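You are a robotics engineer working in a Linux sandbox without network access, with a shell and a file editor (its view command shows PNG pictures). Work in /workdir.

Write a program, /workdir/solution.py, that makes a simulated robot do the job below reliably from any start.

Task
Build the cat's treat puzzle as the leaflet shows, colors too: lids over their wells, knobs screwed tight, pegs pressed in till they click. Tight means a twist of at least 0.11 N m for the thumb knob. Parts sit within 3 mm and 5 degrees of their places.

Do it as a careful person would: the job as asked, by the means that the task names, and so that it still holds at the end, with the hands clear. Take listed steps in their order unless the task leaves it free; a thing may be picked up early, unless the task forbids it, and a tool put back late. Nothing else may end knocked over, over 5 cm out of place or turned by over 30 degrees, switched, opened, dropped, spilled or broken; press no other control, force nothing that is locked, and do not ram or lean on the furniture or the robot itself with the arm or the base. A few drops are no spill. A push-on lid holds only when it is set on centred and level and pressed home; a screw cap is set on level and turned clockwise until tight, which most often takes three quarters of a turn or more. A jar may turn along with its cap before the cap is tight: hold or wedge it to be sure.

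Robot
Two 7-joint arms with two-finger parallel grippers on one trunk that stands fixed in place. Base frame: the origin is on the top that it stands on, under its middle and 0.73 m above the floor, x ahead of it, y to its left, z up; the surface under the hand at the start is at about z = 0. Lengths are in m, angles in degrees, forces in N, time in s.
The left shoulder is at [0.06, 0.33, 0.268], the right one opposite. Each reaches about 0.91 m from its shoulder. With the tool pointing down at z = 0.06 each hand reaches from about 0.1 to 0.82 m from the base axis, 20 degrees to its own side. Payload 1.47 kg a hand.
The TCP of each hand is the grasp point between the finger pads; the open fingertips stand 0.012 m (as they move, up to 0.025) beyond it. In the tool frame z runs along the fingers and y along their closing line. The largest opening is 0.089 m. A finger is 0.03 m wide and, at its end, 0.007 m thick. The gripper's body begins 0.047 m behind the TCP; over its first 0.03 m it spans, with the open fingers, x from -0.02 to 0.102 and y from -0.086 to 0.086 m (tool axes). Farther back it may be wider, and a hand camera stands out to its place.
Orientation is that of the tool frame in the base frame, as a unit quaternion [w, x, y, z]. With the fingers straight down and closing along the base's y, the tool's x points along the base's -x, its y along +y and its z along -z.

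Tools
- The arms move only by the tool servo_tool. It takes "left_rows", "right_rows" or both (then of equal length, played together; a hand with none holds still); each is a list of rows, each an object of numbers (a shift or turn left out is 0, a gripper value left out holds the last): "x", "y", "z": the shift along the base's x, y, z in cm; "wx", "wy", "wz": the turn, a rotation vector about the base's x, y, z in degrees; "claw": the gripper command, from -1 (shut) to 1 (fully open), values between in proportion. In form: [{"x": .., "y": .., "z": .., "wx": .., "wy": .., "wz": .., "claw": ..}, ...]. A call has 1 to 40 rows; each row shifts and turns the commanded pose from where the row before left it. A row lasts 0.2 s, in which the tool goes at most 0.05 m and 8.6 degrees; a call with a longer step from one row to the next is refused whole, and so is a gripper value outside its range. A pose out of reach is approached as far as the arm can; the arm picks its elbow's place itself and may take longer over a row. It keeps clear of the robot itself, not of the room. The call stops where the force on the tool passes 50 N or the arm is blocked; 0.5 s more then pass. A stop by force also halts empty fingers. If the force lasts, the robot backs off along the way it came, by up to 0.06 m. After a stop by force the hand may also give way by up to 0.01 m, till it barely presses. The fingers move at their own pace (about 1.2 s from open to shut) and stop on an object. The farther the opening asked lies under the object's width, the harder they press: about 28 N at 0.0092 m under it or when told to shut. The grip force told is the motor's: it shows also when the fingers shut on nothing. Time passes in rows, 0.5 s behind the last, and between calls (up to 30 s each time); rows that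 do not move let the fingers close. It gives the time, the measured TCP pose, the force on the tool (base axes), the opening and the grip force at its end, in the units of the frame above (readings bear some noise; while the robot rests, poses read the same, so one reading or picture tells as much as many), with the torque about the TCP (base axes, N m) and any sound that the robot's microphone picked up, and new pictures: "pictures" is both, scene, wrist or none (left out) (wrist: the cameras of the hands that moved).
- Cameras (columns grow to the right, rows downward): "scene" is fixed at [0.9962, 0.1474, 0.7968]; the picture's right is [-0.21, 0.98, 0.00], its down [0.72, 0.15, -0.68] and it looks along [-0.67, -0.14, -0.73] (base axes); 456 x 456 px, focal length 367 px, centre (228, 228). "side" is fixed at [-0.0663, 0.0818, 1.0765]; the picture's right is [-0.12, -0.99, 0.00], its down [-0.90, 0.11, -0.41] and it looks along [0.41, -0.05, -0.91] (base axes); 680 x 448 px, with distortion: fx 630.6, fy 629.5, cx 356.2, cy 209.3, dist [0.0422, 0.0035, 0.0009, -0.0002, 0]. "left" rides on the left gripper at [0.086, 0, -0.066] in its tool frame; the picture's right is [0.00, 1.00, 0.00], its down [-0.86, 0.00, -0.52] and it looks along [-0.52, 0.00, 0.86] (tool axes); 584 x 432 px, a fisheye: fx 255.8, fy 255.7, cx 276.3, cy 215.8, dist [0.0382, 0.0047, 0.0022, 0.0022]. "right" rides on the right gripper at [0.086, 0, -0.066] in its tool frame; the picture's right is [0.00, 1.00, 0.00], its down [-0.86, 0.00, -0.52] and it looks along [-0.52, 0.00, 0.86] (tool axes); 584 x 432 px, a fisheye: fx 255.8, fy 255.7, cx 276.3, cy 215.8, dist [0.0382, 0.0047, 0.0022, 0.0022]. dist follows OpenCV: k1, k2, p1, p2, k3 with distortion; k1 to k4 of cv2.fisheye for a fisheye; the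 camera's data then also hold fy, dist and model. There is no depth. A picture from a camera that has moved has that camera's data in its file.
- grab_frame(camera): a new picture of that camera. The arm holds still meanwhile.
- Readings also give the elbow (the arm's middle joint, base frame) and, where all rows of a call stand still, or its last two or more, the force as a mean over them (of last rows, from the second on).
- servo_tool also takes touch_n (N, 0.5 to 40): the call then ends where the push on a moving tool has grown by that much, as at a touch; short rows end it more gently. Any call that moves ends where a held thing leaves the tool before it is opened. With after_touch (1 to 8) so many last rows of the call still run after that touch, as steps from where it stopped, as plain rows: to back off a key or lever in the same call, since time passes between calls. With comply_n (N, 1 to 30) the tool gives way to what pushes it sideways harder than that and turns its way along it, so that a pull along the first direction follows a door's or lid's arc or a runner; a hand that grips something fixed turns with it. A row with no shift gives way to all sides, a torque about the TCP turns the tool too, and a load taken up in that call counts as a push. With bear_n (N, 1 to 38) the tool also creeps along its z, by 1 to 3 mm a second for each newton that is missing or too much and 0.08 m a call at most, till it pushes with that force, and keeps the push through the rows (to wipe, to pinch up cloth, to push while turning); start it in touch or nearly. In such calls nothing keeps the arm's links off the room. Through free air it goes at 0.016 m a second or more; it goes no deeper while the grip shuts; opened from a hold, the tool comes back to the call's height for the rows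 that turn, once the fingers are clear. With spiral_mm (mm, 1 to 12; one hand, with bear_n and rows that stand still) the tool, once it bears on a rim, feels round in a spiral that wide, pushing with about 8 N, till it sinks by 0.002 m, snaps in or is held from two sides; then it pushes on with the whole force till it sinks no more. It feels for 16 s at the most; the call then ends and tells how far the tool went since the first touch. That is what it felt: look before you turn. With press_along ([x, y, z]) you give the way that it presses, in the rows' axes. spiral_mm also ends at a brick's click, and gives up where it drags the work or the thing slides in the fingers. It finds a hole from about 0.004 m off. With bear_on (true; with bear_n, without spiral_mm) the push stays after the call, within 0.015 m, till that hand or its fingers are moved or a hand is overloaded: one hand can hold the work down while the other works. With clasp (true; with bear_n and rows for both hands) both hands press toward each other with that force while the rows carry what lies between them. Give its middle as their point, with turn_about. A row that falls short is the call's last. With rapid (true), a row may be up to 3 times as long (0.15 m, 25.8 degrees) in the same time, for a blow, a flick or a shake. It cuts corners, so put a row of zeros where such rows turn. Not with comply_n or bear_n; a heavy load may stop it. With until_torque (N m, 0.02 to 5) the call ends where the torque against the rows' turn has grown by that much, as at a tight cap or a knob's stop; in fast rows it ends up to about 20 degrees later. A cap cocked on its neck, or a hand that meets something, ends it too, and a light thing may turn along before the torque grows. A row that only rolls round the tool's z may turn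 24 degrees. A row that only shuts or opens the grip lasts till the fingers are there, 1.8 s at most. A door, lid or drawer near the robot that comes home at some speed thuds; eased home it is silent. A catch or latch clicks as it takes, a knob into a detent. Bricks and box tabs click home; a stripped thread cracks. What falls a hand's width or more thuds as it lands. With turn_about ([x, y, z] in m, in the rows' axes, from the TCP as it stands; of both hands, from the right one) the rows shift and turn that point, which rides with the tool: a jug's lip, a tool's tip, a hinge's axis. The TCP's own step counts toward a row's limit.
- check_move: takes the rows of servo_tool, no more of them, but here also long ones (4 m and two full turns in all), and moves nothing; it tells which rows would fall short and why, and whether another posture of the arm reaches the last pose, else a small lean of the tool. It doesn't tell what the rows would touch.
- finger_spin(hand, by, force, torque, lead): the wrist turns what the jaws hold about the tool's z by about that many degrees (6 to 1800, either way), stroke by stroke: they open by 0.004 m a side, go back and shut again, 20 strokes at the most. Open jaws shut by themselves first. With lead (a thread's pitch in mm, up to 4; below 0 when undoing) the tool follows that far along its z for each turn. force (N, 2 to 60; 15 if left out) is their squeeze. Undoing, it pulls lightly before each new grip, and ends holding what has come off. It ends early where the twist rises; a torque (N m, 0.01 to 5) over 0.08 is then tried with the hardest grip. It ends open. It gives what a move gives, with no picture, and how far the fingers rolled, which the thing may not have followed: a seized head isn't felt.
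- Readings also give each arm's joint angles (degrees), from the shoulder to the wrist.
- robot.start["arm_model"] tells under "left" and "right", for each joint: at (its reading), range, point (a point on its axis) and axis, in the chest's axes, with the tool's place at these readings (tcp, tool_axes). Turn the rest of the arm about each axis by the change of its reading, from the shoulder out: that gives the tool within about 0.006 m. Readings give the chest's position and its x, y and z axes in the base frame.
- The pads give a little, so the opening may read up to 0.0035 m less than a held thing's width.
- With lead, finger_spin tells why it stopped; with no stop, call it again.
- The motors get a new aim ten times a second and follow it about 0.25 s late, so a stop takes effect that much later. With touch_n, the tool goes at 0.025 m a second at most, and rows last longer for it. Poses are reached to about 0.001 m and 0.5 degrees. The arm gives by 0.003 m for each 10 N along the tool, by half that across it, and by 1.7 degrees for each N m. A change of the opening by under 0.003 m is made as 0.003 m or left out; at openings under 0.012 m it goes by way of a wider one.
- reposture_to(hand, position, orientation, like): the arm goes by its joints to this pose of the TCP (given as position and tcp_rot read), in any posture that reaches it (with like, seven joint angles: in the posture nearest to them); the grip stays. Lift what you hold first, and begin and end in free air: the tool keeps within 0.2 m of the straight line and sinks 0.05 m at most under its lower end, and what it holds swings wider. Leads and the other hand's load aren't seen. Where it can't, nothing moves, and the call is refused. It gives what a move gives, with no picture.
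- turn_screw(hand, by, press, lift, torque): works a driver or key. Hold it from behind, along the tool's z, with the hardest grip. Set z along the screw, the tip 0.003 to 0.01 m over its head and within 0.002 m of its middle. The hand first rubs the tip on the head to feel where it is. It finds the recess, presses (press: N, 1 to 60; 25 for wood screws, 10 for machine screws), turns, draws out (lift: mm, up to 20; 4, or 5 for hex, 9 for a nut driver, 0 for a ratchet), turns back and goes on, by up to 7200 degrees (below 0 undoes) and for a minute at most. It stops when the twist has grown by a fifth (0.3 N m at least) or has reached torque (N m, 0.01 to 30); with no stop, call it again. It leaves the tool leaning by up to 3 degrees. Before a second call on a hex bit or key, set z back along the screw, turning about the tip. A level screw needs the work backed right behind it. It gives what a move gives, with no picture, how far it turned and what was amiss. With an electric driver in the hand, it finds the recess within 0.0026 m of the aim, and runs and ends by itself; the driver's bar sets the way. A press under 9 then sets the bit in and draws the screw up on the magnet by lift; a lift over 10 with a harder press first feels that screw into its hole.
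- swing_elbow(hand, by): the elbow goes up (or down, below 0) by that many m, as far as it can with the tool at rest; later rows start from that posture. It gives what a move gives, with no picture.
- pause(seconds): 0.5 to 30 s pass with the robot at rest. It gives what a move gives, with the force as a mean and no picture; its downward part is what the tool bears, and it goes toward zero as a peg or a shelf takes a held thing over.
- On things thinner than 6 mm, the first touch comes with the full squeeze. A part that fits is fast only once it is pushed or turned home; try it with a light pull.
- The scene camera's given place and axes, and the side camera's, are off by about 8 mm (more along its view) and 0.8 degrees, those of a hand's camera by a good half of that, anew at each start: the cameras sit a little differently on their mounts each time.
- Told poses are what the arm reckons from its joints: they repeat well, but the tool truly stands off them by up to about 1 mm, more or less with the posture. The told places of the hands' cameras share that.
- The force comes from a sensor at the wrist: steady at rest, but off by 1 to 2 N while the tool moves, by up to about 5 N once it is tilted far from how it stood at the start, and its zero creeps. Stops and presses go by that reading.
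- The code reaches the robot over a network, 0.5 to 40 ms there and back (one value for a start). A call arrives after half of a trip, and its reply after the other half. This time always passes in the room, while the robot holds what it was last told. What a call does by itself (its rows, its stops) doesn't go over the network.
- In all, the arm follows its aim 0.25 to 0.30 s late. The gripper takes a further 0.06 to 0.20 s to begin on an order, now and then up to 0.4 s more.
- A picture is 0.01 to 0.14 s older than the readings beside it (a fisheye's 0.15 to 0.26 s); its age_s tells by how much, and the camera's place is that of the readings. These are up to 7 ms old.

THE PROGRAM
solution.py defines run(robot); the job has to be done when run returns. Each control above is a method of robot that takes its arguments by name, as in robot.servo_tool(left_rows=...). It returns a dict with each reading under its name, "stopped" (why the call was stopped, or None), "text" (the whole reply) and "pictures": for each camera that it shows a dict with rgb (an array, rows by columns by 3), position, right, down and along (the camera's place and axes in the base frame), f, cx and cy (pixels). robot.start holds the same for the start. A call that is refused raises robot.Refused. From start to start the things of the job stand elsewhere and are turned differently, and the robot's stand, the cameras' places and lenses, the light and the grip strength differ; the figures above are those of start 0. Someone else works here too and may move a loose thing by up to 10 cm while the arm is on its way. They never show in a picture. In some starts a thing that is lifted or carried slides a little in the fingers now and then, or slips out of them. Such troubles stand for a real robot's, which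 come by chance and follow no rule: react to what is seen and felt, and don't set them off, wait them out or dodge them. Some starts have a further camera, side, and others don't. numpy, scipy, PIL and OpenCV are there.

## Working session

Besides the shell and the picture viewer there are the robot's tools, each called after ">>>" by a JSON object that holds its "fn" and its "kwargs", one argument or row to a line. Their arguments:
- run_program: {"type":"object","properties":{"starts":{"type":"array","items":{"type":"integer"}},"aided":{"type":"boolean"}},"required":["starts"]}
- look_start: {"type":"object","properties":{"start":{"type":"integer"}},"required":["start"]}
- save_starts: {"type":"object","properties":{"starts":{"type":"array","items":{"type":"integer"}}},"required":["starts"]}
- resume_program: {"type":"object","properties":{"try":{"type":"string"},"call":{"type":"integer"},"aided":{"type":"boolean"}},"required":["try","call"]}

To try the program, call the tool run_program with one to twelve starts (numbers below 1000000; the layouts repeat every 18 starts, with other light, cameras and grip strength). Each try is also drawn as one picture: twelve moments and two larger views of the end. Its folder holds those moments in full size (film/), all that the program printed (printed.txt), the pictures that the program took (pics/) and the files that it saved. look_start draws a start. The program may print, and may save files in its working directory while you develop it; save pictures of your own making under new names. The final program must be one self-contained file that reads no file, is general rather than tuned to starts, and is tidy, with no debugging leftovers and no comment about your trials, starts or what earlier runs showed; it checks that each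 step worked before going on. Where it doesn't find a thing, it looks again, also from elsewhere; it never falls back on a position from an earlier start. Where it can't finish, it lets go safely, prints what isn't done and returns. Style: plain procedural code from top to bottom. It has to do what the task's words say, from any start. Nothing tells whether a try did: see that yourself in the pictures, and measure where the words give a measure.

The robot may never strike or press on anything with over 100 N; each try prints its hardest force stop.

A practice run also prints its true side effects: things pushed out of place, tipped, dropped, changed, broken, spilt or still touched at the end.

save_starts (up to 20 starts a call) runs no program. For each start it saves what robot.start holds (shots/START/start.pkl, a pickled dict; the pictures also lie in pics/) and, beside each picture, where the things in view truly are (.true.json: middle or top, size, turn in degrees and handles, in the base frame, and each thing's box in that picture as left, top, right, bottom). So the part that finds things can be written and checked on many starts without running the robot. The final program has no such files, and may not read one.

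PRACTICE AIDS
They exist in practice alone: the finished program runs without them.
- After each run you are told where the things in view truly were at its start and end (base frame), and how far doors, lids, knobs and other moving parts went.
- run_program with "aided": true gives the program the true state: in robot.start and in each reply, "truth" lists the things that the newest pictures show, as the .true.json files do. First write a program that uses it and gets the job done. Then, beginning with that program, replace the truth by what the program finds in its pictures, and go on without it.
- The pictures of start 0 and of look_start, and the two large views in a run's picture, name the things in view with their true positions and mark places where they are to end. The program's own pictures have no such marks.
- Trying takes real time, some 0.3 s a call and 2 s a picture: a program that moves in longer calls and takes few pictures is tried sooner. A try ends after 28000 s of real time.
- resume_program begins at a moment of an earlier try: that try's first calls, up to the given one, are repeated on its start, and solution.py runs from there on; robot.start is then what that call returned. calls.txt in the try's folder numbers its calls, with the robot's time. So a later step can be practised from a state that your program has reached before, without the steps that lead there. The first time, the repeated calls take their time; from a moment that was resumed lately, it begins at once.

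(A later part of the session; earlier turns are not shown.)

```bash
cd /workdir/w && cat src/50_leaflet.py src/60_grasp.py
```

```text
# ---------------------------------------------------------------- the leaflet

def plan_colours(view, leaflet):
    """Red and blue against green at each cup well and peg hole of the leaflet's plan, or None."""
    cell = 0.0005
    heights, sideways = np.meshgrid(np.arange(-0.02, 0.15, cell), np.arange(-0.22, 0.02, cell), indexing="ij")
    pixels = pixels_of(view, placed(leaflet, np.stack([0 * heights, sideways, heights], -1)))
    flat = np.log(cv2.GaussianBlur(sampled(view["rgb"], pixels), (0, 0), 1.5) + 5)
    half = np.round(BASE[0] * PLAN_SCALE / cell).astype(int)
    pattern = np.pad(np.ones(2 * half, np.float32), 8)
    matches = cv2.matchTemplate(np.abs(flat[..., 0] - flat[..., 2]).clip(0, 0.6), pattern, cv2.TM_CCOEFF_NORMED)
    if matches.max() < 0.6:
        return None
    middle = np.array(np.unravel_index(matches.argmax(), matches.shape)) + half + 8
    spots = np.round(middle + np.array(CUP_WELLS + PEG_HOLES) * PLAN_SCALE / cell).astype(int)
    shades = flat[spots[:, 0], spots[:, 1]]
    return shades[:, [0, 2]] - shades[:, [1]]


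def read_leaflet(hand):
    """The colour for each cup well and the kind for each peg hole, or None."""
    park(OTHER[hand])
    leaflet = chained(state["board"], (LEAFLET_FOOT, turn(0, LEAFLET_LEAN, 0)))
    poses = [pose for distance in (0.20, 0.24, 0.28)
             for pose in viewpoints(hand, placed(leaflet, PLAN_MIDDLE), distance, pitches=(0, 15))
             if pose[1] @ CAMERA_AXIS @ leaflet[1][:, 0] > 0.6]
    for pose in poses[:6]:
        colours = plan_colours(shoot(hand), leaflet) if travel(hand, pose) else None
        if colours is not None:
            cups, pegs = colours[:3], colours[3:, 0]
            order = np.argsort(pegs)
            blue, red, yellow = np.argmin(cups[:, 0]), np.argmax(cups[:, 0]), np.argmin(cups[:, 1])
            if len({blue, red, yellow}) == 3 and pegs[order[2]] - pegs[order[1]] > 0.2:
                return ([{blue: "blue", red: "red", yellow: "yellow"}[k] for k in range(3)],
                        ["tall peg" if k in order[:2] else "short peg" for k in range(4)])
    return None


def step_for(kind, xy, z, engage, stop=0.0, colour=None, after=()):
    """A step: the part, its seat on the base, how far over the seat it begins to engage and stops sliding freely,
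    and the steps that it rests on."""
    return {"kind": kind, "colour": colour or KINDS[kind]["colours"][0], "seat": (np.array([*xy, z]), turn(0, 0, 90)),
            "engage": engage, "stop": stop, "after": after, "done": False}


def steps_for(cup_colours, peg_kinds):
    """The leaflet's steps in their order."""
    lids = [step_for("lid", xy, 0, STUD_HEIGHT) for xy in LID_WELLS]
    knobs = [step_for("knob", xy, KNOB_SEAT, STUD_HEIGHT - KNOB_SEAT, THREAD_START - KNOB_SEAT, after=[lid])
             for xy, lid in zip(STUDS, lids)]
    cups = [step_for("cup", xy, -WELL_DEPTH, WELL_DEPTH, colour=colour) for xy, colour in zip(CUP_WELLS, cup_colours)]
    pegs = [step_for(kind, xy, -TENON, TENON, CLICK_TRAVEL) for kind in ("short peg", "tall peg")
            for xy, wanted in zip(PEG_HOLES, peg_kinds) if wanted == kind]
    posts = [step_for("post", xy, -WELL_DEPTH, WELL_DEPTH) for xy in SOCKETS]
    drum = step_for("drum", np.mean(SOCKETS, axis=0), FORK_FLOOR - WELL_DEPTH + AXLE_RADIUS - AXLE_HEIGHT,
                    FORK_DEPTH + COLLAR_RADIUS - AXLE_RADIUS, after=posts)
    return lids + knobs + cups + pegs + posts + [drum]


# ---------------------------------------------------------------- choosing a grasp
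# A grasp is the tool's pose in the part's frame. It serves to "build" the part in, to "pass" it to
# the other hand, or only to "move" it to where a better one is possible.

def grasp_at(rotation, tip, width, use, cost):
    return {"pose": (tip - rotation[:, 2] * fingertip(width), rotation), "width": width, "use": use, "cost": cost}


def grasps_from_above(shape):
    for yaws, tip, width, cost in shape["holds"]:
        leans = [(pitch, 0) for pitch in (20, -20, 35, -35, -45)] + [(0, 0.011), (0, -0.011)] * (tip[0] >= 0)
        for yaw in yaws:
            for higher in (0.0, 0.002, 0.004):
                yield grasp_at(pointing(yaw), tip + higher * UP, width, "build", cost + 100 * higher)
            for pitch, aside in leans:
                rotation = pointing(yaw, pitch)
                higher = 0.015 * abs(np.sin(np.radians(pitch)))
                yield grasp_at(rotation, tip + higher * UP + aside * rotation[:, 0], width, "move",
                               cost + 1.5 + abs(pitch) / 100)


def grasps_when_lying(shape, down):
    """Grasps across the part and from end to end; down is the vertical in the part's frame."""
    length, width = shape["height"], shape["width"]
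    is_round = shape["solids"][0][2]
    yaw = heading(down) if is_round else 90 * np.round(heading(down) / 90)
    for roll, end in itertools.product((0, 15, -15, 30, -30) if is_round else (0,), (1, -1)):
        inward = turn(0, 0, yaw + roll)[:, 0]
        across = np.array([-end * UP, np.cross(inward, -end * UP), inward]).T
        lengthwise = np.array([np.cross(end * UP, inward), end * UP, inward]).T
        for reach in (0.007, 0.005, 0.003):
            cost = abs(roll) / 60 + 80 * (0.007 - reach)
            for k, waist in enumerate(shape["waists"]):
                yield grasp_at(across, waist * UP + reach * inward, width, "pass", cost + 0.1 * k + 0.1 * (end < 0))
            for share, pitch in itertools.product((0.05, 0.2, 0.4, 0.65, 0.85, 1.0), (0, 20, -20, 35, -35)):
                tip = share * length * UP + (reach - abs(pitch) / 4000) * inward
                yield grasp_at(across @ turn(0, pitch, 0), tip, width, "move",
                               cost + 1.5 + abs(share - 0.5) + abs(pitch) / 200)
            for aside in (0, 0.006, -0.006, 0.011, -0.011) if length < 0.07 else ():
                tip = length / 2 * UP + reach * inward + aside * lengthwise[:, 0]
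                yield grasp_at(lengthwise, tip, length, "move", cost + 1.5 + 20 * abs(aside))


def grasps_of(part):
    shape, down = KINDS[part["kind"]], -part["pose"][1][2]
    return sorted(grasps_from_above(shape) if down[2] < -0.7 else grasps_when_lying(shape, down),
                  key=lambda grasp: grasp["cost"])


def room_to_grasp(tool, width, gap, floors, bodies):
    """The least room that the hand has on its way in and while its fingers shut."""
    opened = placed(tool, hand_points(min(width + 2 * gap, FULL_OPENING)))
    shut = placed(tool, hand_points(width))
    room = min(clearance(shut, floors, 0.01) + FLOOR_CREDIT, clearance(shut, bodies, 0.01))
    for back in (0.0, 0.02, 0.04, STAND_OFF):
        if room > 0:
            points = opened - back * tool[1][:, 2]
            room = min(room, clearance(points, floors, 0.01) + FLOOR_CREDIT, clearance(points, bodies, 0.01))
    return room


def best_grasp(hand, part, step, like=None, within=180):
    """The best grasp that is clear and in reach, with its opening and its whole cost, or None.

    It is turned like the given pose of the tool if possible, and within so many degrees in any case.
    """
    floors, bodies = ground(), surroundings(hand, part)[3:]
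    own = solids_of(part)
    best = None
    for grasp in grasps_of(part):
        if best is not None and grasp["cost"] > best["cost"]:
            break
        tool = chained(part["pose"], grasp["pose"])
        if tool[1][2, 2] > -0.7 or like is not None and turn_apart(tool, like) > within:
            continue
        for gap in (0.006, 0.003):
            opening = min(grasp["width"] + 2 * gap, FULL_OPENING)
            room = room_to_grasp(tool, grasp["width"], gap, floors, bodies)
            if clearance(placed(tool, hand_points(opening)), own, 0.002) < 0.002:
                continue
            cost = grasp["cost"] + 200 * max(0.0, 0.006 - room) + 80 * (0.006 - gap)
            if room < LEAST_ROOM or best is not None and cost > best["cost"]:
                continue
            posture = min(posture_room(hand, tool), posture_room(hand, backed(tool, STAND_OFF)))
            cost += effort(hand, tool) / 600 if like is None else turn_apart(tool, like) / 300
            cost += 0.03 * max(0.0, 15 - posture)
            if posture < 4 or best is not None and cost > best["cost"]:
                continue
            if grasp["use"] == "build" and len(KINDS[part["kind"]]["turns"]) < 3:
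                if not seatings(hand, dict(part, grip=inverse(grasp["pose"])), step, opening):
                    continue
            best = dict(grasp, opening=opening, cost=cost, room=room)
    return best


def seatings(hand, part, step, opening):
    """The turns of the part in its seat at which the hand is clear and in reach, the best first."""
    bodies = surroundings(hand, part)[3:]
    options = []
    for yaw in KINDS[part["kind"]]["turns"]:
        seat = chained(step["seat"], (np.zeros(3), turn(0, 0, yaw)))
        tool = chained(chained(state["base"], seat), inverse(part["grip"]))
        room = clearance(placed(tool, hand_points(min(opening, FULL_OPENING))), bodies, 0.012)
        posture = posture_room(hand, tool)
        if room > 0.003 and posture > 6:
            options.append((effort(hand, tool) / 300 + 100 * (0.012 - room) + 0.02 * max(0.0, 30 - posture), seat))
    return [seat for _, seat in sorted(options, key=lambda option: option[0])]


# ---------------------------------------------------------------- picking up and putting down

def follow(hand):
    """Keeps the held part's pose up with its hand's."""
    part = state["held"][hand]
    part["pose"] = chained(tool_pose(hand), part["grip"])
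    return part


def holding(hand):
    """Whether the hand still holds its part. One that has slipped out counts as missing, last seen there."""
    if hand in state["held"] and opening_of(hand) < follow(hand)["width"] - 0.006:
        part = state["held"].pop(hand)
        state["lost at"] = middle_of(part)
        forget(part)
    return hand in state["held"]


def let_go(hand, gap=0.004):
    """Opens the fingers and draws the hand back."""
    part = follow(hand)
    del state["held"][hand]
    set_opening(hand, part["width"] + 2 * gap)
    move(hand, backed(tool_pose(hand), STAND_OFF), step=0.015)


def lift(hand, height):
    """Lifts the held part; tells whether it came. Off the base it is drawn gently, lest that come along."""
    if floor_under(middle_of(follow(hand))) < state["base"][0][2] - 0.005:
        return not move(hand, shifted(tool_pose(hand), height * UP), step=0.008)
    play(hand, [{}] * 4, comply_n=2)
    return not move(hand, shifted(tool_pose(hand), height * UP), step=0.004, touch_n=TOUCH)


def close_on(hand, part, grasp):
    """Goes in along the fingers, by touch, and shuts them; tells whether the part is between them."""
    tool = chained(part["pose"], grasp["pose"])
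    away = (tool[0] - tool_pose(hand)[0]) @ tool[1][:, 2]
    settle(hand, backed(tool, away))
    if move(hand, tool, step=0.005, touch_n=TOUCH):
        move(hand, backed(tool_pose(hand), 0.001))
    if near(hand, tool, 0.0045, 3):
        set_opening(hand, 0)
        if -0.005 < opening_of(hand) - grasp["width"] < 0.004:
            part.update(grip=chained(inverse(tool_pose(hand)), part["pose"]), width=grasp["width"])
            part["grip"][0][1] = inverse(grasp["pose"])[0][1]
            state["held"][hand] = part
            return True
        set_opening(hand, grasp["opening"])
    move(hand, backed(tool_pose(hand), STAND_OFF), step=0.015)
    return False


def confirmed(part, views):
    """Measures the part anew; tells whether it and its neighbours are where they were."""
    fit = best_fit(part, views)
    middle = middle_of(fit)
    level = resting(part["kind"], levelled(fit), np.r_[middle[:2], floor_under(middle)])
    level = fitted(dict(part, pose=level), views, slack=LEVEL_SLACK)
    if level["score"] > fit["score"] - (0.06 if len(leans_at(middle)) == 1 else 0.01):
        fit = level
    if convincing(fit):
        part.update(pose=fit["pose"], score=fit["score"])
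    else:
        doubt(part)
    notice(views[-1], but=part)
    return state["lost at"] is None


def pick(hand, part, step, grasp):
    """Measures the part from two sides and takes it; gives the grasp that holds it, or None."""
    tool = backed(chained(part["pose"], grasp["pose"]), STAND_OFF)
    first = look_at(hand, middle_of(part), 0.15 + KINDS[part["kind"]]["height"] / 2, ignored=[part], apart_from=tool)
    if first is None or not confirmed(part, [first]):
        return None
    grasp = best_grasp(hand, part, step, like=tool)
    if grasp is None:
        return None
    tool = backed(chained(part["pose"], grasp["pose"]), STAND_OFF)
    if not travel(hand, tool, grasp["opening"]) or not confirmed(part, [first, shoot(hand)]):
        return None
    grasp = best_grasp(hand, part, step, like=tool, within=32)
    if grasp is None:
        return None
    if abs(grasp["opening"] - opening_of(hand)) > 0.002:
        set_opening(hand, grasp["opening"])
    if not close_on(hand, part, grasp):
        return None
    if not lift(hand, 0.025) and holding(hand):
        part["tugs"] = part.get("tugs", 0) + 1
        let_go(hand)
    return grasp if holding(hand) else None


def free_places(hand):
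    """Poses of the hand at which its part rests on a free stretch of the mat, well within reach, the best first."""
    part = follow(hand)
    shape, rotation = KINDS[part["kind"]], levelled(part)
    points, bodies = hand_points(min(part["width"] + 0.008, FULL_OPENING)), surroundings(hand)[2:]
    places = []
    for x, y in itertools.product(np.arange(-0.10, 0.05, 0.02), np.arange(-0.34, 0.35, 0.02)):
        spot = placed(state["board"], (x, y, 0))
        if all(np.linalg.norm((spot - shoulder)[:2]) > SHOULDER_ROOM for shoulder in state["shoulder"].values()):
            for yaw in (0, 45, -45, 90, -90):
                pose = resting(part["kind"], turn(0, 0, yaw) @ rotation, spot)
                free = clearance(placed(pose, shape["outline"]), bodies, 0.03)
                if free > 0.015:
                    places.append((np.linalg.norm(spot - middle_of(part)) + abs(yaw) / 900 - 10 * free,
                                   chained(pose, inverse(part["grip"]))))
    for _, tool in sorted(places, key=lambda place: place[0]):
        if clearance(placed(tool, points), bodies, 0.01) >= 0.01 and posture_room(hand, tool) > 10:
            yield tool


def put_down(hand):
    """Sets the held part on a free stretch of the mat, by touch, or failing that on what is under it."""
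    for tool in [*itertools.islice(free_places(hand), 4), None]:
        arrived = tool is None or travel(hand, shifted(tool, 0.015 * UP))
        if holding(hand) and arrived:
            depth = placed(follow(hand)["pose"], KINDS[follow(hand)["kind"]]["outline"])[:, 2].min() + 0.01
            touched = move(hand, shifted(tool_pose(hand), -depth * UP), step=0.004, touch_n=TOUCH)
            if holding(hand) and (touched or tool is None):
                let_go(hand)
        if not holding(hand):
            return


# ---------------------------------------------------------------- from hand to hand

def measure_grip(hand, view):
    """Measures how the part sits between the fingers, slid or swung; tells whether the picture shows it there."""
    part, tool = follow(hand), tool_pose(hand)
    yaw_slack = 10 if part["kind"] in ("lid", "drum") else 0.3
    fit, swung = (fitted_across(part, view, tool[1], (0.003, 0.001, 0.3, swing, yaw_slack)) for swing in (0.3, 10))
    if swung["score"] > max(LEAST_SCORE, fit["score"] + 0.06) and 3 < turn_apart(fit["pose"], swung["pose"]) < 15:
        part["pose"] = swung["pose"]
    elif fit["score"] > LEAST_SCORE:
        moved, sight = middle_of(fit) - middle_of(part), middle_of(fit) - view["pose"][0]
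        slide = moved - sight * (moved @ tool[1][:, 0]) / (sight @ tool[1][:, 0])
        part["pose"] = shifted(fit["pose"], slide - moved if slide[2] < -0.002 else -moved / 2)
    part["grip"] = chained(inverse(tool), part["pose"])
    return max(fit["score"], swung["score"]) > 0.6 * LEAST_SCORE


def taking_grasp(part):
    """The grasp from above, with the camera on the side away from the hand that holds the part."""
    yaws, tip, width, _ = KINDS[part["kind"]]["holds"][0]
    away = part["grip"][1][2]
    yaw = heading(-away) if len(yaws) > 4 else min(yaws, key=lambda yaw: -pointing(yaw)[:, 0] @ away)
    return dict(grasp_at(pointing(yaw), np.array(tip), width, "build", 0), opening=width + 0.014)


def meetings(giver, grasp):
    """Poses of the giving hand at which both hands meet in a V, low over the mat, the best first."""
    taker, part = OTHER[giver], follow(giver)
    holds = {giver: inverse(part["grip"]), taker: grasp["pose"]}
    first, second = (holds[hand][1][:, 2] for hand in (giver, taker))
    up, over = -unit(first + second), unit(first - second)
    bodies = ground() + obstacles()
    for z, y, x, (yaw, lean) in itertools.product(np.arange(0.07, 0.21, 0.02), (0.28, 0.32, 0.24), (0.02, -0.02),
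                                                  ((-15, 10), (-25, 0), (0, 20))):
        toward = turn(0, 0, yaw * SIDE[taker]) @ state["board"][1][:, 1] * SIDE[taker]
        hinge = np.cross(toward, UP)
        rotation = turn(lean * hinge) @ np.array([hinge, toward, UP]).T @ np.array([np.cross(over, up), over, up])
        pose = (placed(state["board"], (x, SIDE[giver] * y, z)) - rotation @ KINDS[part["kind"]]["middle"], rotation)
        tools = [(hand, backed(chained(pose, holds[hand]), back)) for hand in HANDS for back in (0, STAND_OFF)]
        if (all(clearance(placed(tool, hand_points(grasp["opening"])), bodies, 0.015) >= 0.015 for _, tool in tools)
                and all(posture_room(hand, tool) > 12 for hand, tool in tools)):
            yield chained(pose, holds[giver])


def hand_over(giver):
    """Passes the held part to the other hand, head first; tells whether that one has it."""
    taker, part = OTHER[giver], state["held"][giver]
    for tool in itertools.islice(meetings(giver, taking_grasp(part)), 3):
        arrived = travel(giver, tool)
        if not holding(giver):
            break
        if not (arrived and measure_grip(giver, shoot(giver))):
            continue
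        grasp = taking_grasp(part)
        if travel(taker, backed(chained(part["pose"], grasp["pose"]), STAND_OFF), grasp["opening"]):
            view, grip = shoot(taker), part["grip"]
            fit, backward = (fitted_across(turned(part, way), view, tool_pose(taker)[1]) for way in (UPRIGHT, ON_HEAD))
            if not holding(giver):
                break
            if backward["score"] > fit["score"]:
                part["grip"] = chained(inverse(tool_pose(giver)), turned(part, ON_HEAD)["pose"])
                break
            part["pose"] = fit["pose"]
            if fit["score"] > LEAST_SCORE and close_on(taker, part, grasp):
                del state["held"][giver]
                set_opening(giver, part["width"] + 0.016)
                move(giver, backed(tool_pose(giver), STAND_OFF), step=0.015)
                park(giver)
                return holding(taker)
            part["grip"] = grip
        park(taker)
        if not holding(giver):
            break
    park(taker)
    return False
```

```bash
cd /workdir/w && cat src/70_build.py dev_log.py; cat mk.sh ev.sh dr.sh lg.sh lib.py t59.py
```

```text
# ---------------------------------------------------------------- building in

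def set_base(pose):
    state["base"] = pose
    for part in state["parts"]:
        if "seat" in part:
            part["pose"] = chained(pose, part["seat"])


def measure_base(views):
    """Measures the base anew where enough of it shows; tells whether it is where it should be."""
    rims, usable = rims_of(BASE), [open_pixels(view, parts=state["parts"]) for view in views]
    stiffness = np.array([300, 300, 2e3, 3e3, 3e3, 60])
    pose, edges = fit_rims(views, state["base"], rims, usable, (6, 4, 3, 2), stiffness)
    shown = sum((sampled(mask, pixels_of(view, placed(pose, rims[0]))) > 0.99).sum()
                for view, mask in zip(views, usable))
    matched = sum(len(found[0]) for found in edges)
    agreed = matched >= max(LEAST_EDGES, 0.3 * shown) and np.linalg.norm(pose[0] - state["base"][0]) < 0.006
    if agreed:
        set_base(pose)
    return agreed or shown < 3 * LEAST_EDGES


def find_base_again(hand):
    """Looks for the base from high up, after it has been moved."""
    position, yaw = state["base"][0], heading(state["base"][1][:, 0])
    view = look_at(hand, position, 0.3, pitches=(-20,))
    if view is not None:
        before = state["base"]
        set_base(match_plate(view, BASE, position, 0.12, yaw + np.arange(-30, 31, 2), [position[2]])[0])
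        if not measure_base([view]):
            set_base(before)


def seat_pose(hand, seat):
    """The tool's pose that puts the held part in the seat."""
    return chained(chained(state["base"], seat), inverse(state["held"][hand]["grip"]))


def line_up(hand, step):
    """Brings the part just over its seat, by the camera; gives the seat with the part's turn in it, or None."""
    part, tried = follow(hand), []
    for _ in range(5):
        seats = [seat for seat in seatings(hand, part, step, part["width"] + 0.008)
                 if all(turn_apart(seat, other) > 40 for other in tried)]
        if not seats:
            return None
        over = (step["engage"] + HOVER) * UP
        seat = next((seat for seat in seats if near(hand, shifted(seat_pose(hand, seat), over), 0.03, 6)), seats[0])
        hover = shifted(seat_pose(hand, seat), over)
        if near(hand, hover, 0.015, 6):
            settle(hand, hover)
        arrived = near(hand, hover) or travel(hand, hover)
        if not holding(hand):
            return None
        view = shoot(hand)
        if not (arrived and measure_grip(hand, view)):
            tried.append(seat)
        elif not measure_base([view]):
            find_base_again(hand)
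        elif near(hand, shifted(seat_pose(hand, seat), over), 0.004, 4):
            settle(hand, shifted(seat_pose(hand, seat), (step["engage"] + 0.003) * UP))
            return seat
        if not holding(hand):
            return None
    return None


def height_over(hand, goal):
    return tool_pose(hand)[0][2] - goal[0][2]


def lower_in(hand, seat, step):
    """Lowers the part by touch, feeling round for the way in where it meets a rim; tells whether it is in."""
    goal, halfway = seat_pose(hand, seat), (step["stop"] + step["engage"]) / 2
    move(hand, shifted(tool_pose(hand), -(height_over(hand, goal) + 0.004) * UP), step=0.003, touch_n=TOUCH)
    if holding(hand) and height_over(hand, goal) > step["stop"] + 0.0015:
        push(hand, SEATING_FORCE)
    if holding(hand) and halfway < height_over(hand, goal) < step["engage"] + 0.01:
        play(hand, [{}] * 5, bear_n=SEATING_FORCE, press_along=[0, 0, -1], spiral_mm=4)
    return holding(hand) and height_over(hand, goal) < halfway + 0.001


def screw_tight(hand):
    """Turns the held knob till it is tight; tells whether it ran down its whole thread first. If not, undoes it."""
    thread, rolled = 360 * (THREAD_START - KNOB_SEAT) / KNOB_LEAD, 0.0
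    while rolled < 1.5 * thread:
        reply = command("finger_spin", hand=hand, by=900, lead=1000 * KNOB_LEAD, torque=KNOB_TORQUE)
        rolled += max(reply["fingers rolled"], 100)
        if reply["stopped"]:
            if "torque" in reply["stopped"] and rolled > 0.7 * thread:
                return True
            break
    for _ in range(2 + int(rolled / 900)):
        if command("finger_spin", hand=hand, by=-900, lead=-1000 * KNOB_LEAD, force=40)["stopped"]:
            break
    set_opening(hand, 0)
    return False


def press_home(hand, part):
    """Presses on the head of a peg in its hole with the shut fingertips; tells whether it has clicked."""
    rotation = pointing(heading(-tool_pose(hand)[1][:, 0]))
    for _ in range(3):
        if "snap" in state["heard"]:
            break
        home = (placed(part["pose"], (0, 0, KINDS[part["kind"]]["height"])) + fingertip(0) * UP, rotation)
        set_opening(hand, 0)
        settle(hand, shifted(home, (TENON + 0.002) * UP))
        touched = move(hand, shifted(home, -0.003 * UP), step=0.003, touch_n=TOUCH)
        height = height_over(hand, home)
        if touched and height < CLICK_TRAVEL + 0.003:
            push(hand, CLICK_FORCE)
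        move(hand, shifted(home, 0.04 * UP), step=0.01)
        set_opening(hand, part["width"] + 0.03)
        measure_base([shoot(hand)])
        if not touched or not 0.001 < height < CLICK_TRAVEL + 0.003:
            return "snap" in state["heard"] or bool(touched) and height < 0.001 and sits_right(hand, part)
    return "snap" in state["heard"]


def sits_right(hand, part):
    """Looks at the part from two sides; tells whether it is in its seat."""
    views = [shoot(hand)]
    for _ in range(2):
        view = look_at(hand, middle_of(part), 0.15 + KINDS[part["kind"]]["height"] / 2, ignored=[part],
                       apart_from=tool_pose(hand))
        views += [] if view is None else [view]
        measure_base(views)
        level, free = fitted(part, views, slack=LEVEL_SLACK), best_fit(part, views)
        yaw = turn_between(part["pose"][1], level["pose"][1])[2] * (len(KINDS[part["kind"]]["turns"]) < 3)
        if level["score"] > max(0.8 * LEAST_SCORE, free["score"] - 0.12) and apart(level, part) < 0.003 and abs(yaw) < 4:
            return True
    return False


def set_in(hand, step):
    """Builds the held part in; tells whether it is in its seat, and fast where it should be."""
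    part = state["held"][hand]
    for _ in range(3):
        seat = line_up(hand, step)
        if seat is None:
            return False
        state["heard"] = ""
        inside = lower_in(hand, seat, step) and (part["kind"] != "knob" or screw_tight(hand))
        if inside or not holding(hand) or not lift(hand, step["engage"] + HOVER - height_over(hand, seat_pose(hand, seat))):
            break
    else:
        return False
    if not holding(hand):
        return False
    let_go(hand)
    part.update(seat=seat, pose=chained(state["base"], seat))
    check = press_home if "peg" in part["kind"] else sits_right
    if (inside or part["kind"] != "knob") and check(hand, part):
        return True
    del part["seat"]
    doubt(part)
    return False


# ---------------------------------------------------------------- the job

def all_known():
    return all(missing(kind, colour) <= 0 for kind in KINDS for colour in KINDS[kind]["colours"])


def search():
    """Looks for missing parts, beginning where one was lost, and keeps high till they are found."""
    for hand in HANDS:
        move(hand, shifted(tool_pose(hand), UP * max(0.0, 0.17 - tool_pose(hand)[0][2])), step=0.02)
    last = state["base"][0] if state["lost at"] is None else np.r_[state["lost at"][:2], floor_under(state["lost at"])]
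    state.update({"surveyed": False, "lost at": None})
    spots = [placed(state["board"], (x, y, 0)) for x in (-0.11, 0.11) for y in np.arange(-0.4, 0.41, 0.2)]
    for spot in [last] + sorted(spots, key=lambda spot: np.linalg.norm(spot - last)):
        hand = "left" if spot[1] > 0 else "right"
        park(OTHER[hand])
        views = [look_at(hand, spot, 0.24, pitches=(-25, -10))]
        views.append(look_at(hand, spot, 0.24, pitches=(-25, -10), apart_from=tool_pose(hand)))
        take_stock([view for view in views if view is not None], fallen=True)
        if all_known():
            break
    state["surveyed"] = True


def choice_for(part, step):
    """The part with the hand and the grasp for it, or None."""
    sideways = placed(inverse(state["board"]), middle_of(part))[1]
    for hand in sorted(HANDS, key=lambda hand: -SIDE[hand] * sideways):
        grasp = best_grasp(hand, part, step)
        if grasp is not None:
            return part, hand, grasp
    return None


def parts_for(step):
    return [part for part in loose_parts(step["kind"], step["colour"]) if not part.get("doubted")]


def easiest(step):
    """The part to take for this step, with the hand and the grasp, or None. One on the base goes first."""
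    choices = [choice_for(part, step) for part in parts_for(step) if part.get("tugs", 0) < 2]
    return min((choice for choice in choices if choice is not None), default=None,
               key=lambda choice: choice[2]["cost"] - 1000 * floor_under(middle_of(choice[0])))


def take_and_set(part, hand, grasp, step):
    """Takes the part, passes it on if it lay on its side, and builds it in; tells whether it is in."""
    park(OTHER[hand])
    grasp = pick(hand, part, step, grasp)
    if grasp is None or grasp["use"] == "move":
        return False
    if grasp["use"] == "pass":
        return hand_over(hand) and set_in(OTHER[hand], step)
    return set_in(hand, step)


def build(step):
    """Does one step of the leaflet, and puts down what a hand still holds after a try; tells whether it is done."""
    for _ in range(ATTEMPTS):
        with contextlib.suppress(*state["faults"]):
            if state["lost at"] is not None or not parts_for(step):
                search()
            choice = easiest(step)
            if choice is None:
                return False
            if take_and_set(*choice, step):
                return True
        for hand in HANDS:
            with contextlib.suppress(*state["faults"]):
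                if holding(hand):
                    put_down(hand)
    return False


def prepare():
    """Finds the base, the parts and the plan, looking again from elsewhere if need be; gives the steps or None."""
    views = [as_view(hand, state["robot"].start["pictures"][hand]) for hand in HANDS]
    for pitch in (-15, -30, 5, -15):
        with contextlib.suppress(*state["faults"]):
            if find_base(views) and survey():
                plan = read_leaflet("right") or read_leaflet("left")
                if plan is not None:
                    return steps_for(*plan)
        state.update({"parts": [], "surveyed": False})
        for hand in HANDS:
            go(hand, (state["shoulder"][hand] * [1, 0.5, 0] + [0.3, 0, 0.32], pointing(30 * SIDE[hand], pitch)))
        views = [shoot(hand) for hand in HANDS]
    return None


def run(robot):
    begin(robot)
    steps = prepare()
    if steps is None:
        print("Nothing is done: the puzzle base, its board or the leaflet could not be made out.")
        return
    if not all_known():
        search()
    for step in 2 * steps:
        if not step["done"] and all(earlier["done"] for earlier in step["after"]):
            step["done"] = build(step)
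    for hand in HANDS:
        park(hand)
    for step in steps:
        if not step["done"]:
            print(f"Not done: the {step['colour']} {step['kind']} at {step['seat'][0][:2]} on the base.")

# ---- development logging
import pickle,time,traceback,os,re
def tilt_of(a): return angle_between(a,UP)
np.set_printoptions(precision=4,suppress=True,linewidth=200)
LOG=open('log.txt','w');DEPTH=[0];NCALL=[0];VIEWS=[];TRUTH=[None]
def L(*a):
    LOG.write(f"{NCALL[0]:4d} {state['reading']['time']:6.1f} "+'  '*DEPTH[0]+' '.join(str(x) for x in a)+'\n');LOG.flush()
def brief(x):
    if isinstance(x,dict):
        if 'rgb' in x: return f"view{x.get('n')}"
        if 'use' in x: return f"<{x['use']} w{x['width']} c{x['cost']:.2f} room{x.get('room',0)*1000:.1f} op{x.get('opening',0):.3f}>"
        if 'engage' in x: return f"<step {x['kind']} {x['colour']} {x['seat'][0]}>"
        if 'kind' in x: return f"<{x['colour']} {x['kind']} {middle_of(x)} tilt{tilt_of(x['pose'][1][:,2]):.1f} yaw{heading(x['pose'][1][:,0]):.1f}>"
    if isinstance(x,tuple) and len(x)==2 and getattr(x[1],'shape',0)==(3,3): return f"[{x[0]} tilt{180-tilt_of(x[1][:,2]):.1f} yaw{heading(-x[1][:,0]):.1f}]"
    if isinstance(x,(list,tuple)): return '('+','.join(brief(y) for y in x)+')'
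    return str(x)
def logged(name,after=None):
    f=globals()[name]
    def g(*a,**k):
        t=time.process_time();L('>',name,brief(a));DEPTH[0]+=1
        try: r=f(*a,**k)
        finally: DEPTH[0]-=1
        L('<',name,brief(r),f'cpu{time.process_time()-t:.1f}',after(*a) if after else '');return r
    globals()[name]=g
def brieflog(name,after):
    f=globals()[name]
    def g(*a,**k):
        r=f(*a,**k);s=after(r,*a,**k)
        if s: L(name,s)
        return r
    globals()[name]=g
_command=command
def command(name,**a):
    r=_command(name,**a);NCALL[0]+=1
    h=a.get('hand') or ('left' if 'left_rows' in a else 'right')
    extra=[l for l in r['text'].split('\n') if not l.startswith(('left_','right_','time','chest','truth','stops so far')) and 'joints allow' not in l]
    if 'truth' in r: TRUTH[0]=r['truth']
    o={k:v for k,v in a.items() if 'rows' not in k}
    if name not in('grab_frame','pause','check_move') and (o or r['stopped'] or len(extra)>0):
        L('*',name,h,o,tool_pose(h)[0],'F',reading(h,'contact_force'),'w',opening_of(h),' / '.join(extra)[:420].replace('the force on the tool changed by as much as was asked; the commanded pose now lies on the row\'s line, as far along as the tool got','TOUCH'))
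    return r
_shoot=shoot
def shoot(hand):
    v=_shoot(hand);v['n']=len(VIEWS);VIEWS.append(0)
    d={k:x for k,x in v.items() if k!='rgb'};d['truth']=TRUTH[0];d['call']=NCALL[0];d['rgb']=cv2.imencode('.png',v['rgb'])[1]
    pickle.dump((d,{k:x for k,x in state.items() if k not in('robot','reading')}),open(f"view{v['n']}.pkl",'wb'));L('shoot',hand,v['n']);return v
def gripinfo(h,*a):
    p=state['held'].get(h)
    if p is None: return ''
    return f"grip {p['grip'][0]*1000} axis {p['grip'][1][:,2]} x {p['grip'][1][:,0]}"
for n in('build','pick','hand_over','put_down','set_in','line_up','lower_in','search','read_leaflet','survey','screw_tight','press_home','sits_right','find_base_again','lift'): logged(n)
brieflog('route',lambda r,h,g,o:f'TIGHT {h} {r[0]*1000:.1f} top {r[1][0][0][2]:.2f}' if r[0]<0.006 else '')
brieflog('doubt',lambda r,p:'DOUBT '+brief(p))
logged('close_on',gripinfo)
brieflog('measure_grip',lambda r,h,v:f"{r} {gripinfo(h)}")
brieflog('measure_base',lambda r,v:f"{r} {state['base'][0]} {turn_between(np.eye(3),state['base'][1]).round(2)}")
brieflog('best_grasp',lambda r,h,p,*a,**k:f"{h} {brief(p)} {brief(r)} "+(brief(chained(p['pose'],r['pose'])) if r else ''))
brieflog('confirmed',lambda r,p,v:f"{r} {brief(p)}")
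brieflog('travel',lambda r,h,g,*a:'' if r else f"SHORT {h} {brief(g)} {brief(tool_pose(h))} {reading(h,'joint angles')}")
brieflog('height_over',lambda r,h,g:f'{r*1000:.1f}')
logged('push')
_play=play
def play(h,rows,**o):
    r=_play(h,rows,**o)
    if sys._getframe(1).f_code.co_name=='push': L('p',tool_pose(h)[0],reading(h,'contact_force'))
    return r
_fitted=fitted
def fitted(part,views,*a,**k):
    r=_fitted(part,views,*a,**k);c=sys._getframe(1).f_code.co_name
    if c in('fitted_across','sits_right','confirmed') or c=='<genexpr>' and sys._getframe(3).f_code.co_name in('confirmed','sits_right'):
        L('fit',c,np.round(r['scores'],2),'moved',((middle_of(r)-middle_of(part))*1000).round(1),turn_between(part['pose'][1],r['pose'][1]).round(1))
    return r
import sys
_fit_rims=fit_rims
def fit_rims(views,pose,rims,usable,*a):
    r=_fit_rims(views,pose,rims,usable,*a)
    L('rims',[len(e[0]) for e in r[1]],'of',[int((sampled(m,pixels_of(v,placed(r[0],rims[0])))>.99).sum()) for v,m in zip(views,usable)]);return r
_forget=forget
def forget(p): L('FORGET',brief(p));_forget(p)
_take_stock=take_stock
def take_stock(views,fallen=False):
    before=list(state['parts']);_take_stock(views,fallen)
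    for p in state['parts']:
        if not any(p is q for q in before): L('FOUND',brief(p),round(p['score'],2))
        if p.get('doubted'): L('DOUBTED',brief(p))
class _Sup:
    def __init__(s,*e): s.e=e
    def __enter__(s): pass
    def __exit__(s,t,v,tb):
        if t and issubclass(t,s.e): L('SUPPRESSED',''.join(traceback.format_exception(t,v,tb))[-700:]);return True
import types
contextlib=types.SimpleNamespace(suppress=_Sup)
NAMES={'treat cup':'cup','swivel lid':'lid','forked post':'post','tipping drum':'drum','tall peg':'tall peg','short peg':'short peg','thumb knob':'knob'}
HIGH={'lid':.040,'knob':.057,'cup':.039,'short peg':.047,'tall peg':.056,'post':.070,'drum':.096}
STEPS=[]
_steps_for=steps_for
def steps_for(*a): STEPS[:]=_steps_for(*a);L('PLAN',a);return list(STEPS)
def verdict():
    T=command('grab_frame',camera='scene').get('truth')
    if not T: return
    base=state['base'];bad=[]
    for s in STEPS:
        c=[t for t in T if NAMES.get(t['name'])==s['kind']]
        if not c: bad.append(s['kind']+' unseen');continue
        want=placed(chained(base,s['seat']),KINDS[s['kind']]['middle']);want[2]=HIGH[s['kind']]
        t=min(c,key=lambda t:np.linalg.norm(want-t['centre']));e=(t['centre']-want)*1000
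        dy=wrapped(t['yaw']-heading(base[1][:,0])-90,180) if s['kind'] in('lid','post','drum') else 0
        if np.abs(e[:2]).max()>2.5 or abs(e[2])>1.3 or t['tilt']>3.5 or abs(dy)>3.5: bad.append(f"{s['kind']} {e.round(1)} tilt{t['tilt']} dy{dy:.0f}")
    L('VERDICT','OK' if not bad and all(s['done'] for s in STEPS) else 'BAD',bad,[s['kind'] for s in STEPS if not s['done']])
START=int((re.findall(r'start(\d+)',os.getcwd()) or [0])[-1])
RNG=np.random.default_rng(START);DROPPED=set()
_go=go
def go(hand,goal,opening=None):
    p=state['held'].get(hand)
    if 900<=START<1000 and p is not None and CURRENT[0] not in DROPPED:
        DROPPED.add(CURRENT[0])
        if RNG.random()<(0.3 if 'peg' in p['kind'] else 0.6):
            rows=rows_through([tool_pose(hand),*route(hand,goal,opening)[1]],0.025,7.0);k=RNG.integers(len(rows))
            rows[k]['claw']=claw_for(p['width']+0.008);play(hand,rows[:k+3]);L('FORCED DROP',brief(follow(hand)));set_opening(hand,0);return 'dropped'
    return _go(hand,goal,opening)
CURRENT=[None]
_build=build
def build(step): CURRENT[0]=id(step);return _build(step)
_run=run
def run(robot):
    try: _run(robot);verdict()
    except Exception: L(traceback.format_exc());print(traceback.format_exc())
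    L('CWD',os.getcwd(),'maxrss',__import__('resource').getrusage(0).ru_maxrss//1024)
#!/bin/bash
cd /workdir/w; cat src/*.py $@ > ../solution.py; python3 -m py_compile ../solution.py; rm -rf ../__pycache__
#!/bin/bash
# notable events
for r in "$@"; do echo "== $r"; grep -n -E "VERDICT|SUPPRESSED|TIGHT|FORCED|DOUBT |> build|> put_down|> search|FORGET|DOUBTED|SHORT|False|< pick None|< line_up None|find_base_again|spiral|heard: [^s]|left the tool|passed its limit|blocked|Traceback|Error" ../runs/$r/log.txt | sed -E "s/stops so far: [0-9]+, the hardest at [0-9]+ N( \/ )?//; s/ +/ /g; s/, 'press_along': \[0, 0, -1\]//; s/\* servo_tool//; s/cpu[0-9.]+//" | awk '/> build/{b=$0;next}{if(b)print substr(b,1,60);b="";print "   " substr($0,1,150)}'; done
#!/bin/bash
# drops and what was found after
for r in "$@"; do echo "== $r"; grep -n -E "> build|< build False|FORCED|FOUND|DOUBT <|SUPPRESSED|TIGHT|< close_on False|< lift False|sits_right False|press_home False|screw_tight False|VERDICT|blocked|passed its" ../runs/$r/log.txt | awk -F: '$1>60' | sed -E "s/ +/ /g; s/: [0-9]+ [0-9.]+ /: /; s/cpu[0-9.]+//; s/([0-9]\.[0-9]{3})[0-9]/\1/g; s/doubt //" | awk '/> build/{b=$0;next}{if(b)print substr(b,1,40);b="";print "   " substr($0,1,110)}'; done
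#!/bin/bash
# lg.sh run from to
sed -n "$2,$3p" ../runs/$1/log.txt | grep -v -E '\{\} .*w [0-9.]+ stops so far: [0-9]+, the hardest at [0-9]+ N$' | sed -E 's/stops so far: [0-9]+, the hardest at [0-9]+ N( \/ )?//; s/ +/ /g' | cut -c1-${4:-230}
import glob,os,pickle,json,time,types
_d=os.path.dirname(os.path.abspath(__file__))
exec(''.join(open(f).read() for f in sorted(glob.glob(_d+'/src/*.py'))))
from mont import mont
np.set_printoptions(precision=4,suppress=True,linewidth=200)
def fake(s):
    st=pickle.load(open(f'{_d}/../shots/{s}/start.pkl','rb'))
    state.update(robot=types.SimpleNamespace(start=st,Refused=KeyError),reading=st,mount={h:np.zeros(6) for h in HANDS},chest=(np.array(st['chest position']),np.array(st['chest axes']).T))
    begin(state['robot'])
    return st
def truth(s):
    T={}
    for f in sorted(glob.glob(f'{_d}/../shots/{s}/pics/*.true.json')):
        for t in json.load(open(f))['things']: T[(t['name'],tuple(t['centre']))]=t
    return list(T.values())
def ortho(v,x0,x1,y0,y1,z,res,grid=None):
    X,Y=np.meshgrid(np.arange(x1,x0,-res),np.arange(y1,y0,-res),indexing='ij')
    uv=pixels_of(v,np.stack([X,Y,X*0+z],-1)).astype(np.float32)
    im=cv2.remap(v['rgb'],uv[...,0],uv[...,1],cv2.INTER_CUBIC)
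    if grid:
        n=int(round(grid/res));im[::n,::4]=(255,0,0);im[::4,::n]=(255,0,0)
    return im
def old(d):
    h=d[1];q=Rotation.from_matrix(d[3][1]).as_quat()
    state['reading']={h+'_position':d[3][0],h+'_tcp_rot':[q[3],*q[:3]],h+'_width':d[4]}
    return as_view(h,d[2])
def draw(im,v,P,col=(0,255,0),sc=1,off=(0,0),line=False):
    uv=(pixels_of(v,P)-off+0.5)*sc-0.5
    if line: cv2.polylines(im,[np.round(uv*16).astype(np.int32)],True,col,1,cv2.LINE_AA,4)
    else:
        for u in uv: cv2.circle(im,tuple(int(a) for a in np.round(u*16)),12,col,-1,cv2.LINE_AA,4)
def tri(obs):
    A=np.zeros((3,3));b=np.zeros(3)
    for v,uv in obs:
        d=rays_of(v,np.array(uv,float));M=np.eye(3)-np.outer(d,d);A+=M;b+=M@v['pose'][0]
    return np.linalg.solve(A,b)
def crop(v,P,half=55,sc=3):
    u=np.round(pixels_of(v,np.array(P))).astype(int);im=cv2.copyMakeBorder(v['rgb'],200,200,200,200,0)[u[1]+200-half:u[1]+200+half,u[0]+200-half:u[0]+200+half]
    return cv2.resize(im,None,fx=sc,fy=sc,interpolation=cv2.INTER_CUBIC),u-half
NAMES={'treat cup':'cup','swivel lid':'lid','forked post':'post','tipping drum':'drum','tall peg':'tall peg','short peg':'short peg','thumb knob':'knob'}
def true_pose(t):
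    k=NAMES[t['name']];c=np.array(t['centre'])
    if 'peg' in k: R=turn(0,0,t['yaw'])@turn(t['tilt'],0,0)
    else: R=turn(0,0,t['yaw']+180*(k=='lid'))
    off=np.array([0.0165 if k=='lid' else 0,0,KINDS[k]['height']/2])
    return c-R@off,R

def outline(im,v,part,sc=1,off=(0,0),col=(0,255,0)):
    K=KINDS[part['kind']];p=part['pose']
    for c,P in K['pieces']:
        W=placed(p,P);h=cv2.convexHull(pixels_of(v,W).astype(np.float32),returnPoints=False)[:,0];W=W[h]
        W=np.vstack([np.linspace(a,b,5,endpoint=False) for a,b in zip(W,np.roll(W,-1,0))]);draw(im,v,W,col,sc,off,True)
    for c,r in K['holes']: draw(im,v,placed(p,ring(r)+c),(255,0,255),sc,off,True)
def shown(v,part,half=65,sc=2):
    im,off=crop(v,middle_of(part),half,sc);outline(im,v,part,sc,off);return im
def versus(part,T):
    c=middle_of(part);t=min([t for t in T if NAMES.get(t['name'])==part['kind']],key=lambda t:np.linalg.norm(c-t['centre']))
    R=part['pose'][1]
    if 'peg' in part['kind']: dy=wrapped(heading(R[:,2])-t['yaw']-90,180);dt=abs(tilt_of(R[:,2])-90)-abs(t['tilt']-90)
    else: dy=0 if part['kind'] in('cup','knob') else wrapped(heading(R[:,0])-t['yaw']-180*(part['kind']=='lid'),360 if part['kind']=='lid' else 180);dt=tilt_of(R[:,2])-t['tilt']
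    return f"{part['kind']:9s} {part['colour']:6s} at {np.array(t['centre'])} err {((c-t['centre'])*1000).round(1)} yaw {dy:.1f} tilt {dt:.1f} score {part.get('score',0):.2f} cover {part.get('cover',0):.2f}"
def load_survey(s):
    fake(s);V,st=pickle.load(open(f'{_d}/../runs/008_start{s}/survey.pkl','rb'));state.update(st);return V

def loadview(run,n,start=None):
    import re
    d,st=pickle.load(open(f'{_d}/../runs/{run}/view{n}.pkl','rb'))
    if 'robot' not in state: fake(int(re.search(r'start(\d+)',run).group(1))%18 if start is None else start)
    state.update(st);d['rgb']=cv2.imdecode(d['rgb'],1);return d
def tilt_of(a): return angle_between(a,UP)
def save(im,name='v.png'): cv2.imwrite(_d+'/'+name,im[...,::-1])
def asat(v):
    state['reading']=dict(state['reading'])
    for h in HANDS:
        q=Rotation.from_matrix(v['hands'][h][0][1]).as_quat()
        state['reading'].update({h+'_position':v['hands'][h][0][0],h+'_tcp_rot':[q[3],*q[:3]],h+'_width':v['hands'][h][1]})
from sets import *
import sys
ims=[];lab=[]
run,kind=sys.argv[1],sys.argv[2]
for n in map(int,sys.argv[3].split(',')):
    v=loadview(run,n);asat(v)
    for h in state['held']: follow(h)
    ps=[p for p in state['parts'] if p['kind']==kind]
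    p=min(ps,key=lambda p:np.linalg.norm(middle_of(p)-v['pose'][0]-0.15*v['pose'][1][:,2])-any(p is q for q in state['held'].values()))
    t=true_part(v,kind,middle_of(p))[1]
    print(n,middle_of(p).round(4),round(tilt_of(p['pose'][1][:,2]),1),round(heading(p['pose'][1][:,0]),1),t and (t['centre'],t['tilt'],t['yaw']))
    ims+=[shown(v,p,105,1.4)];lab+=[n]
mont(ims,4,'v.png',1,lab)
```

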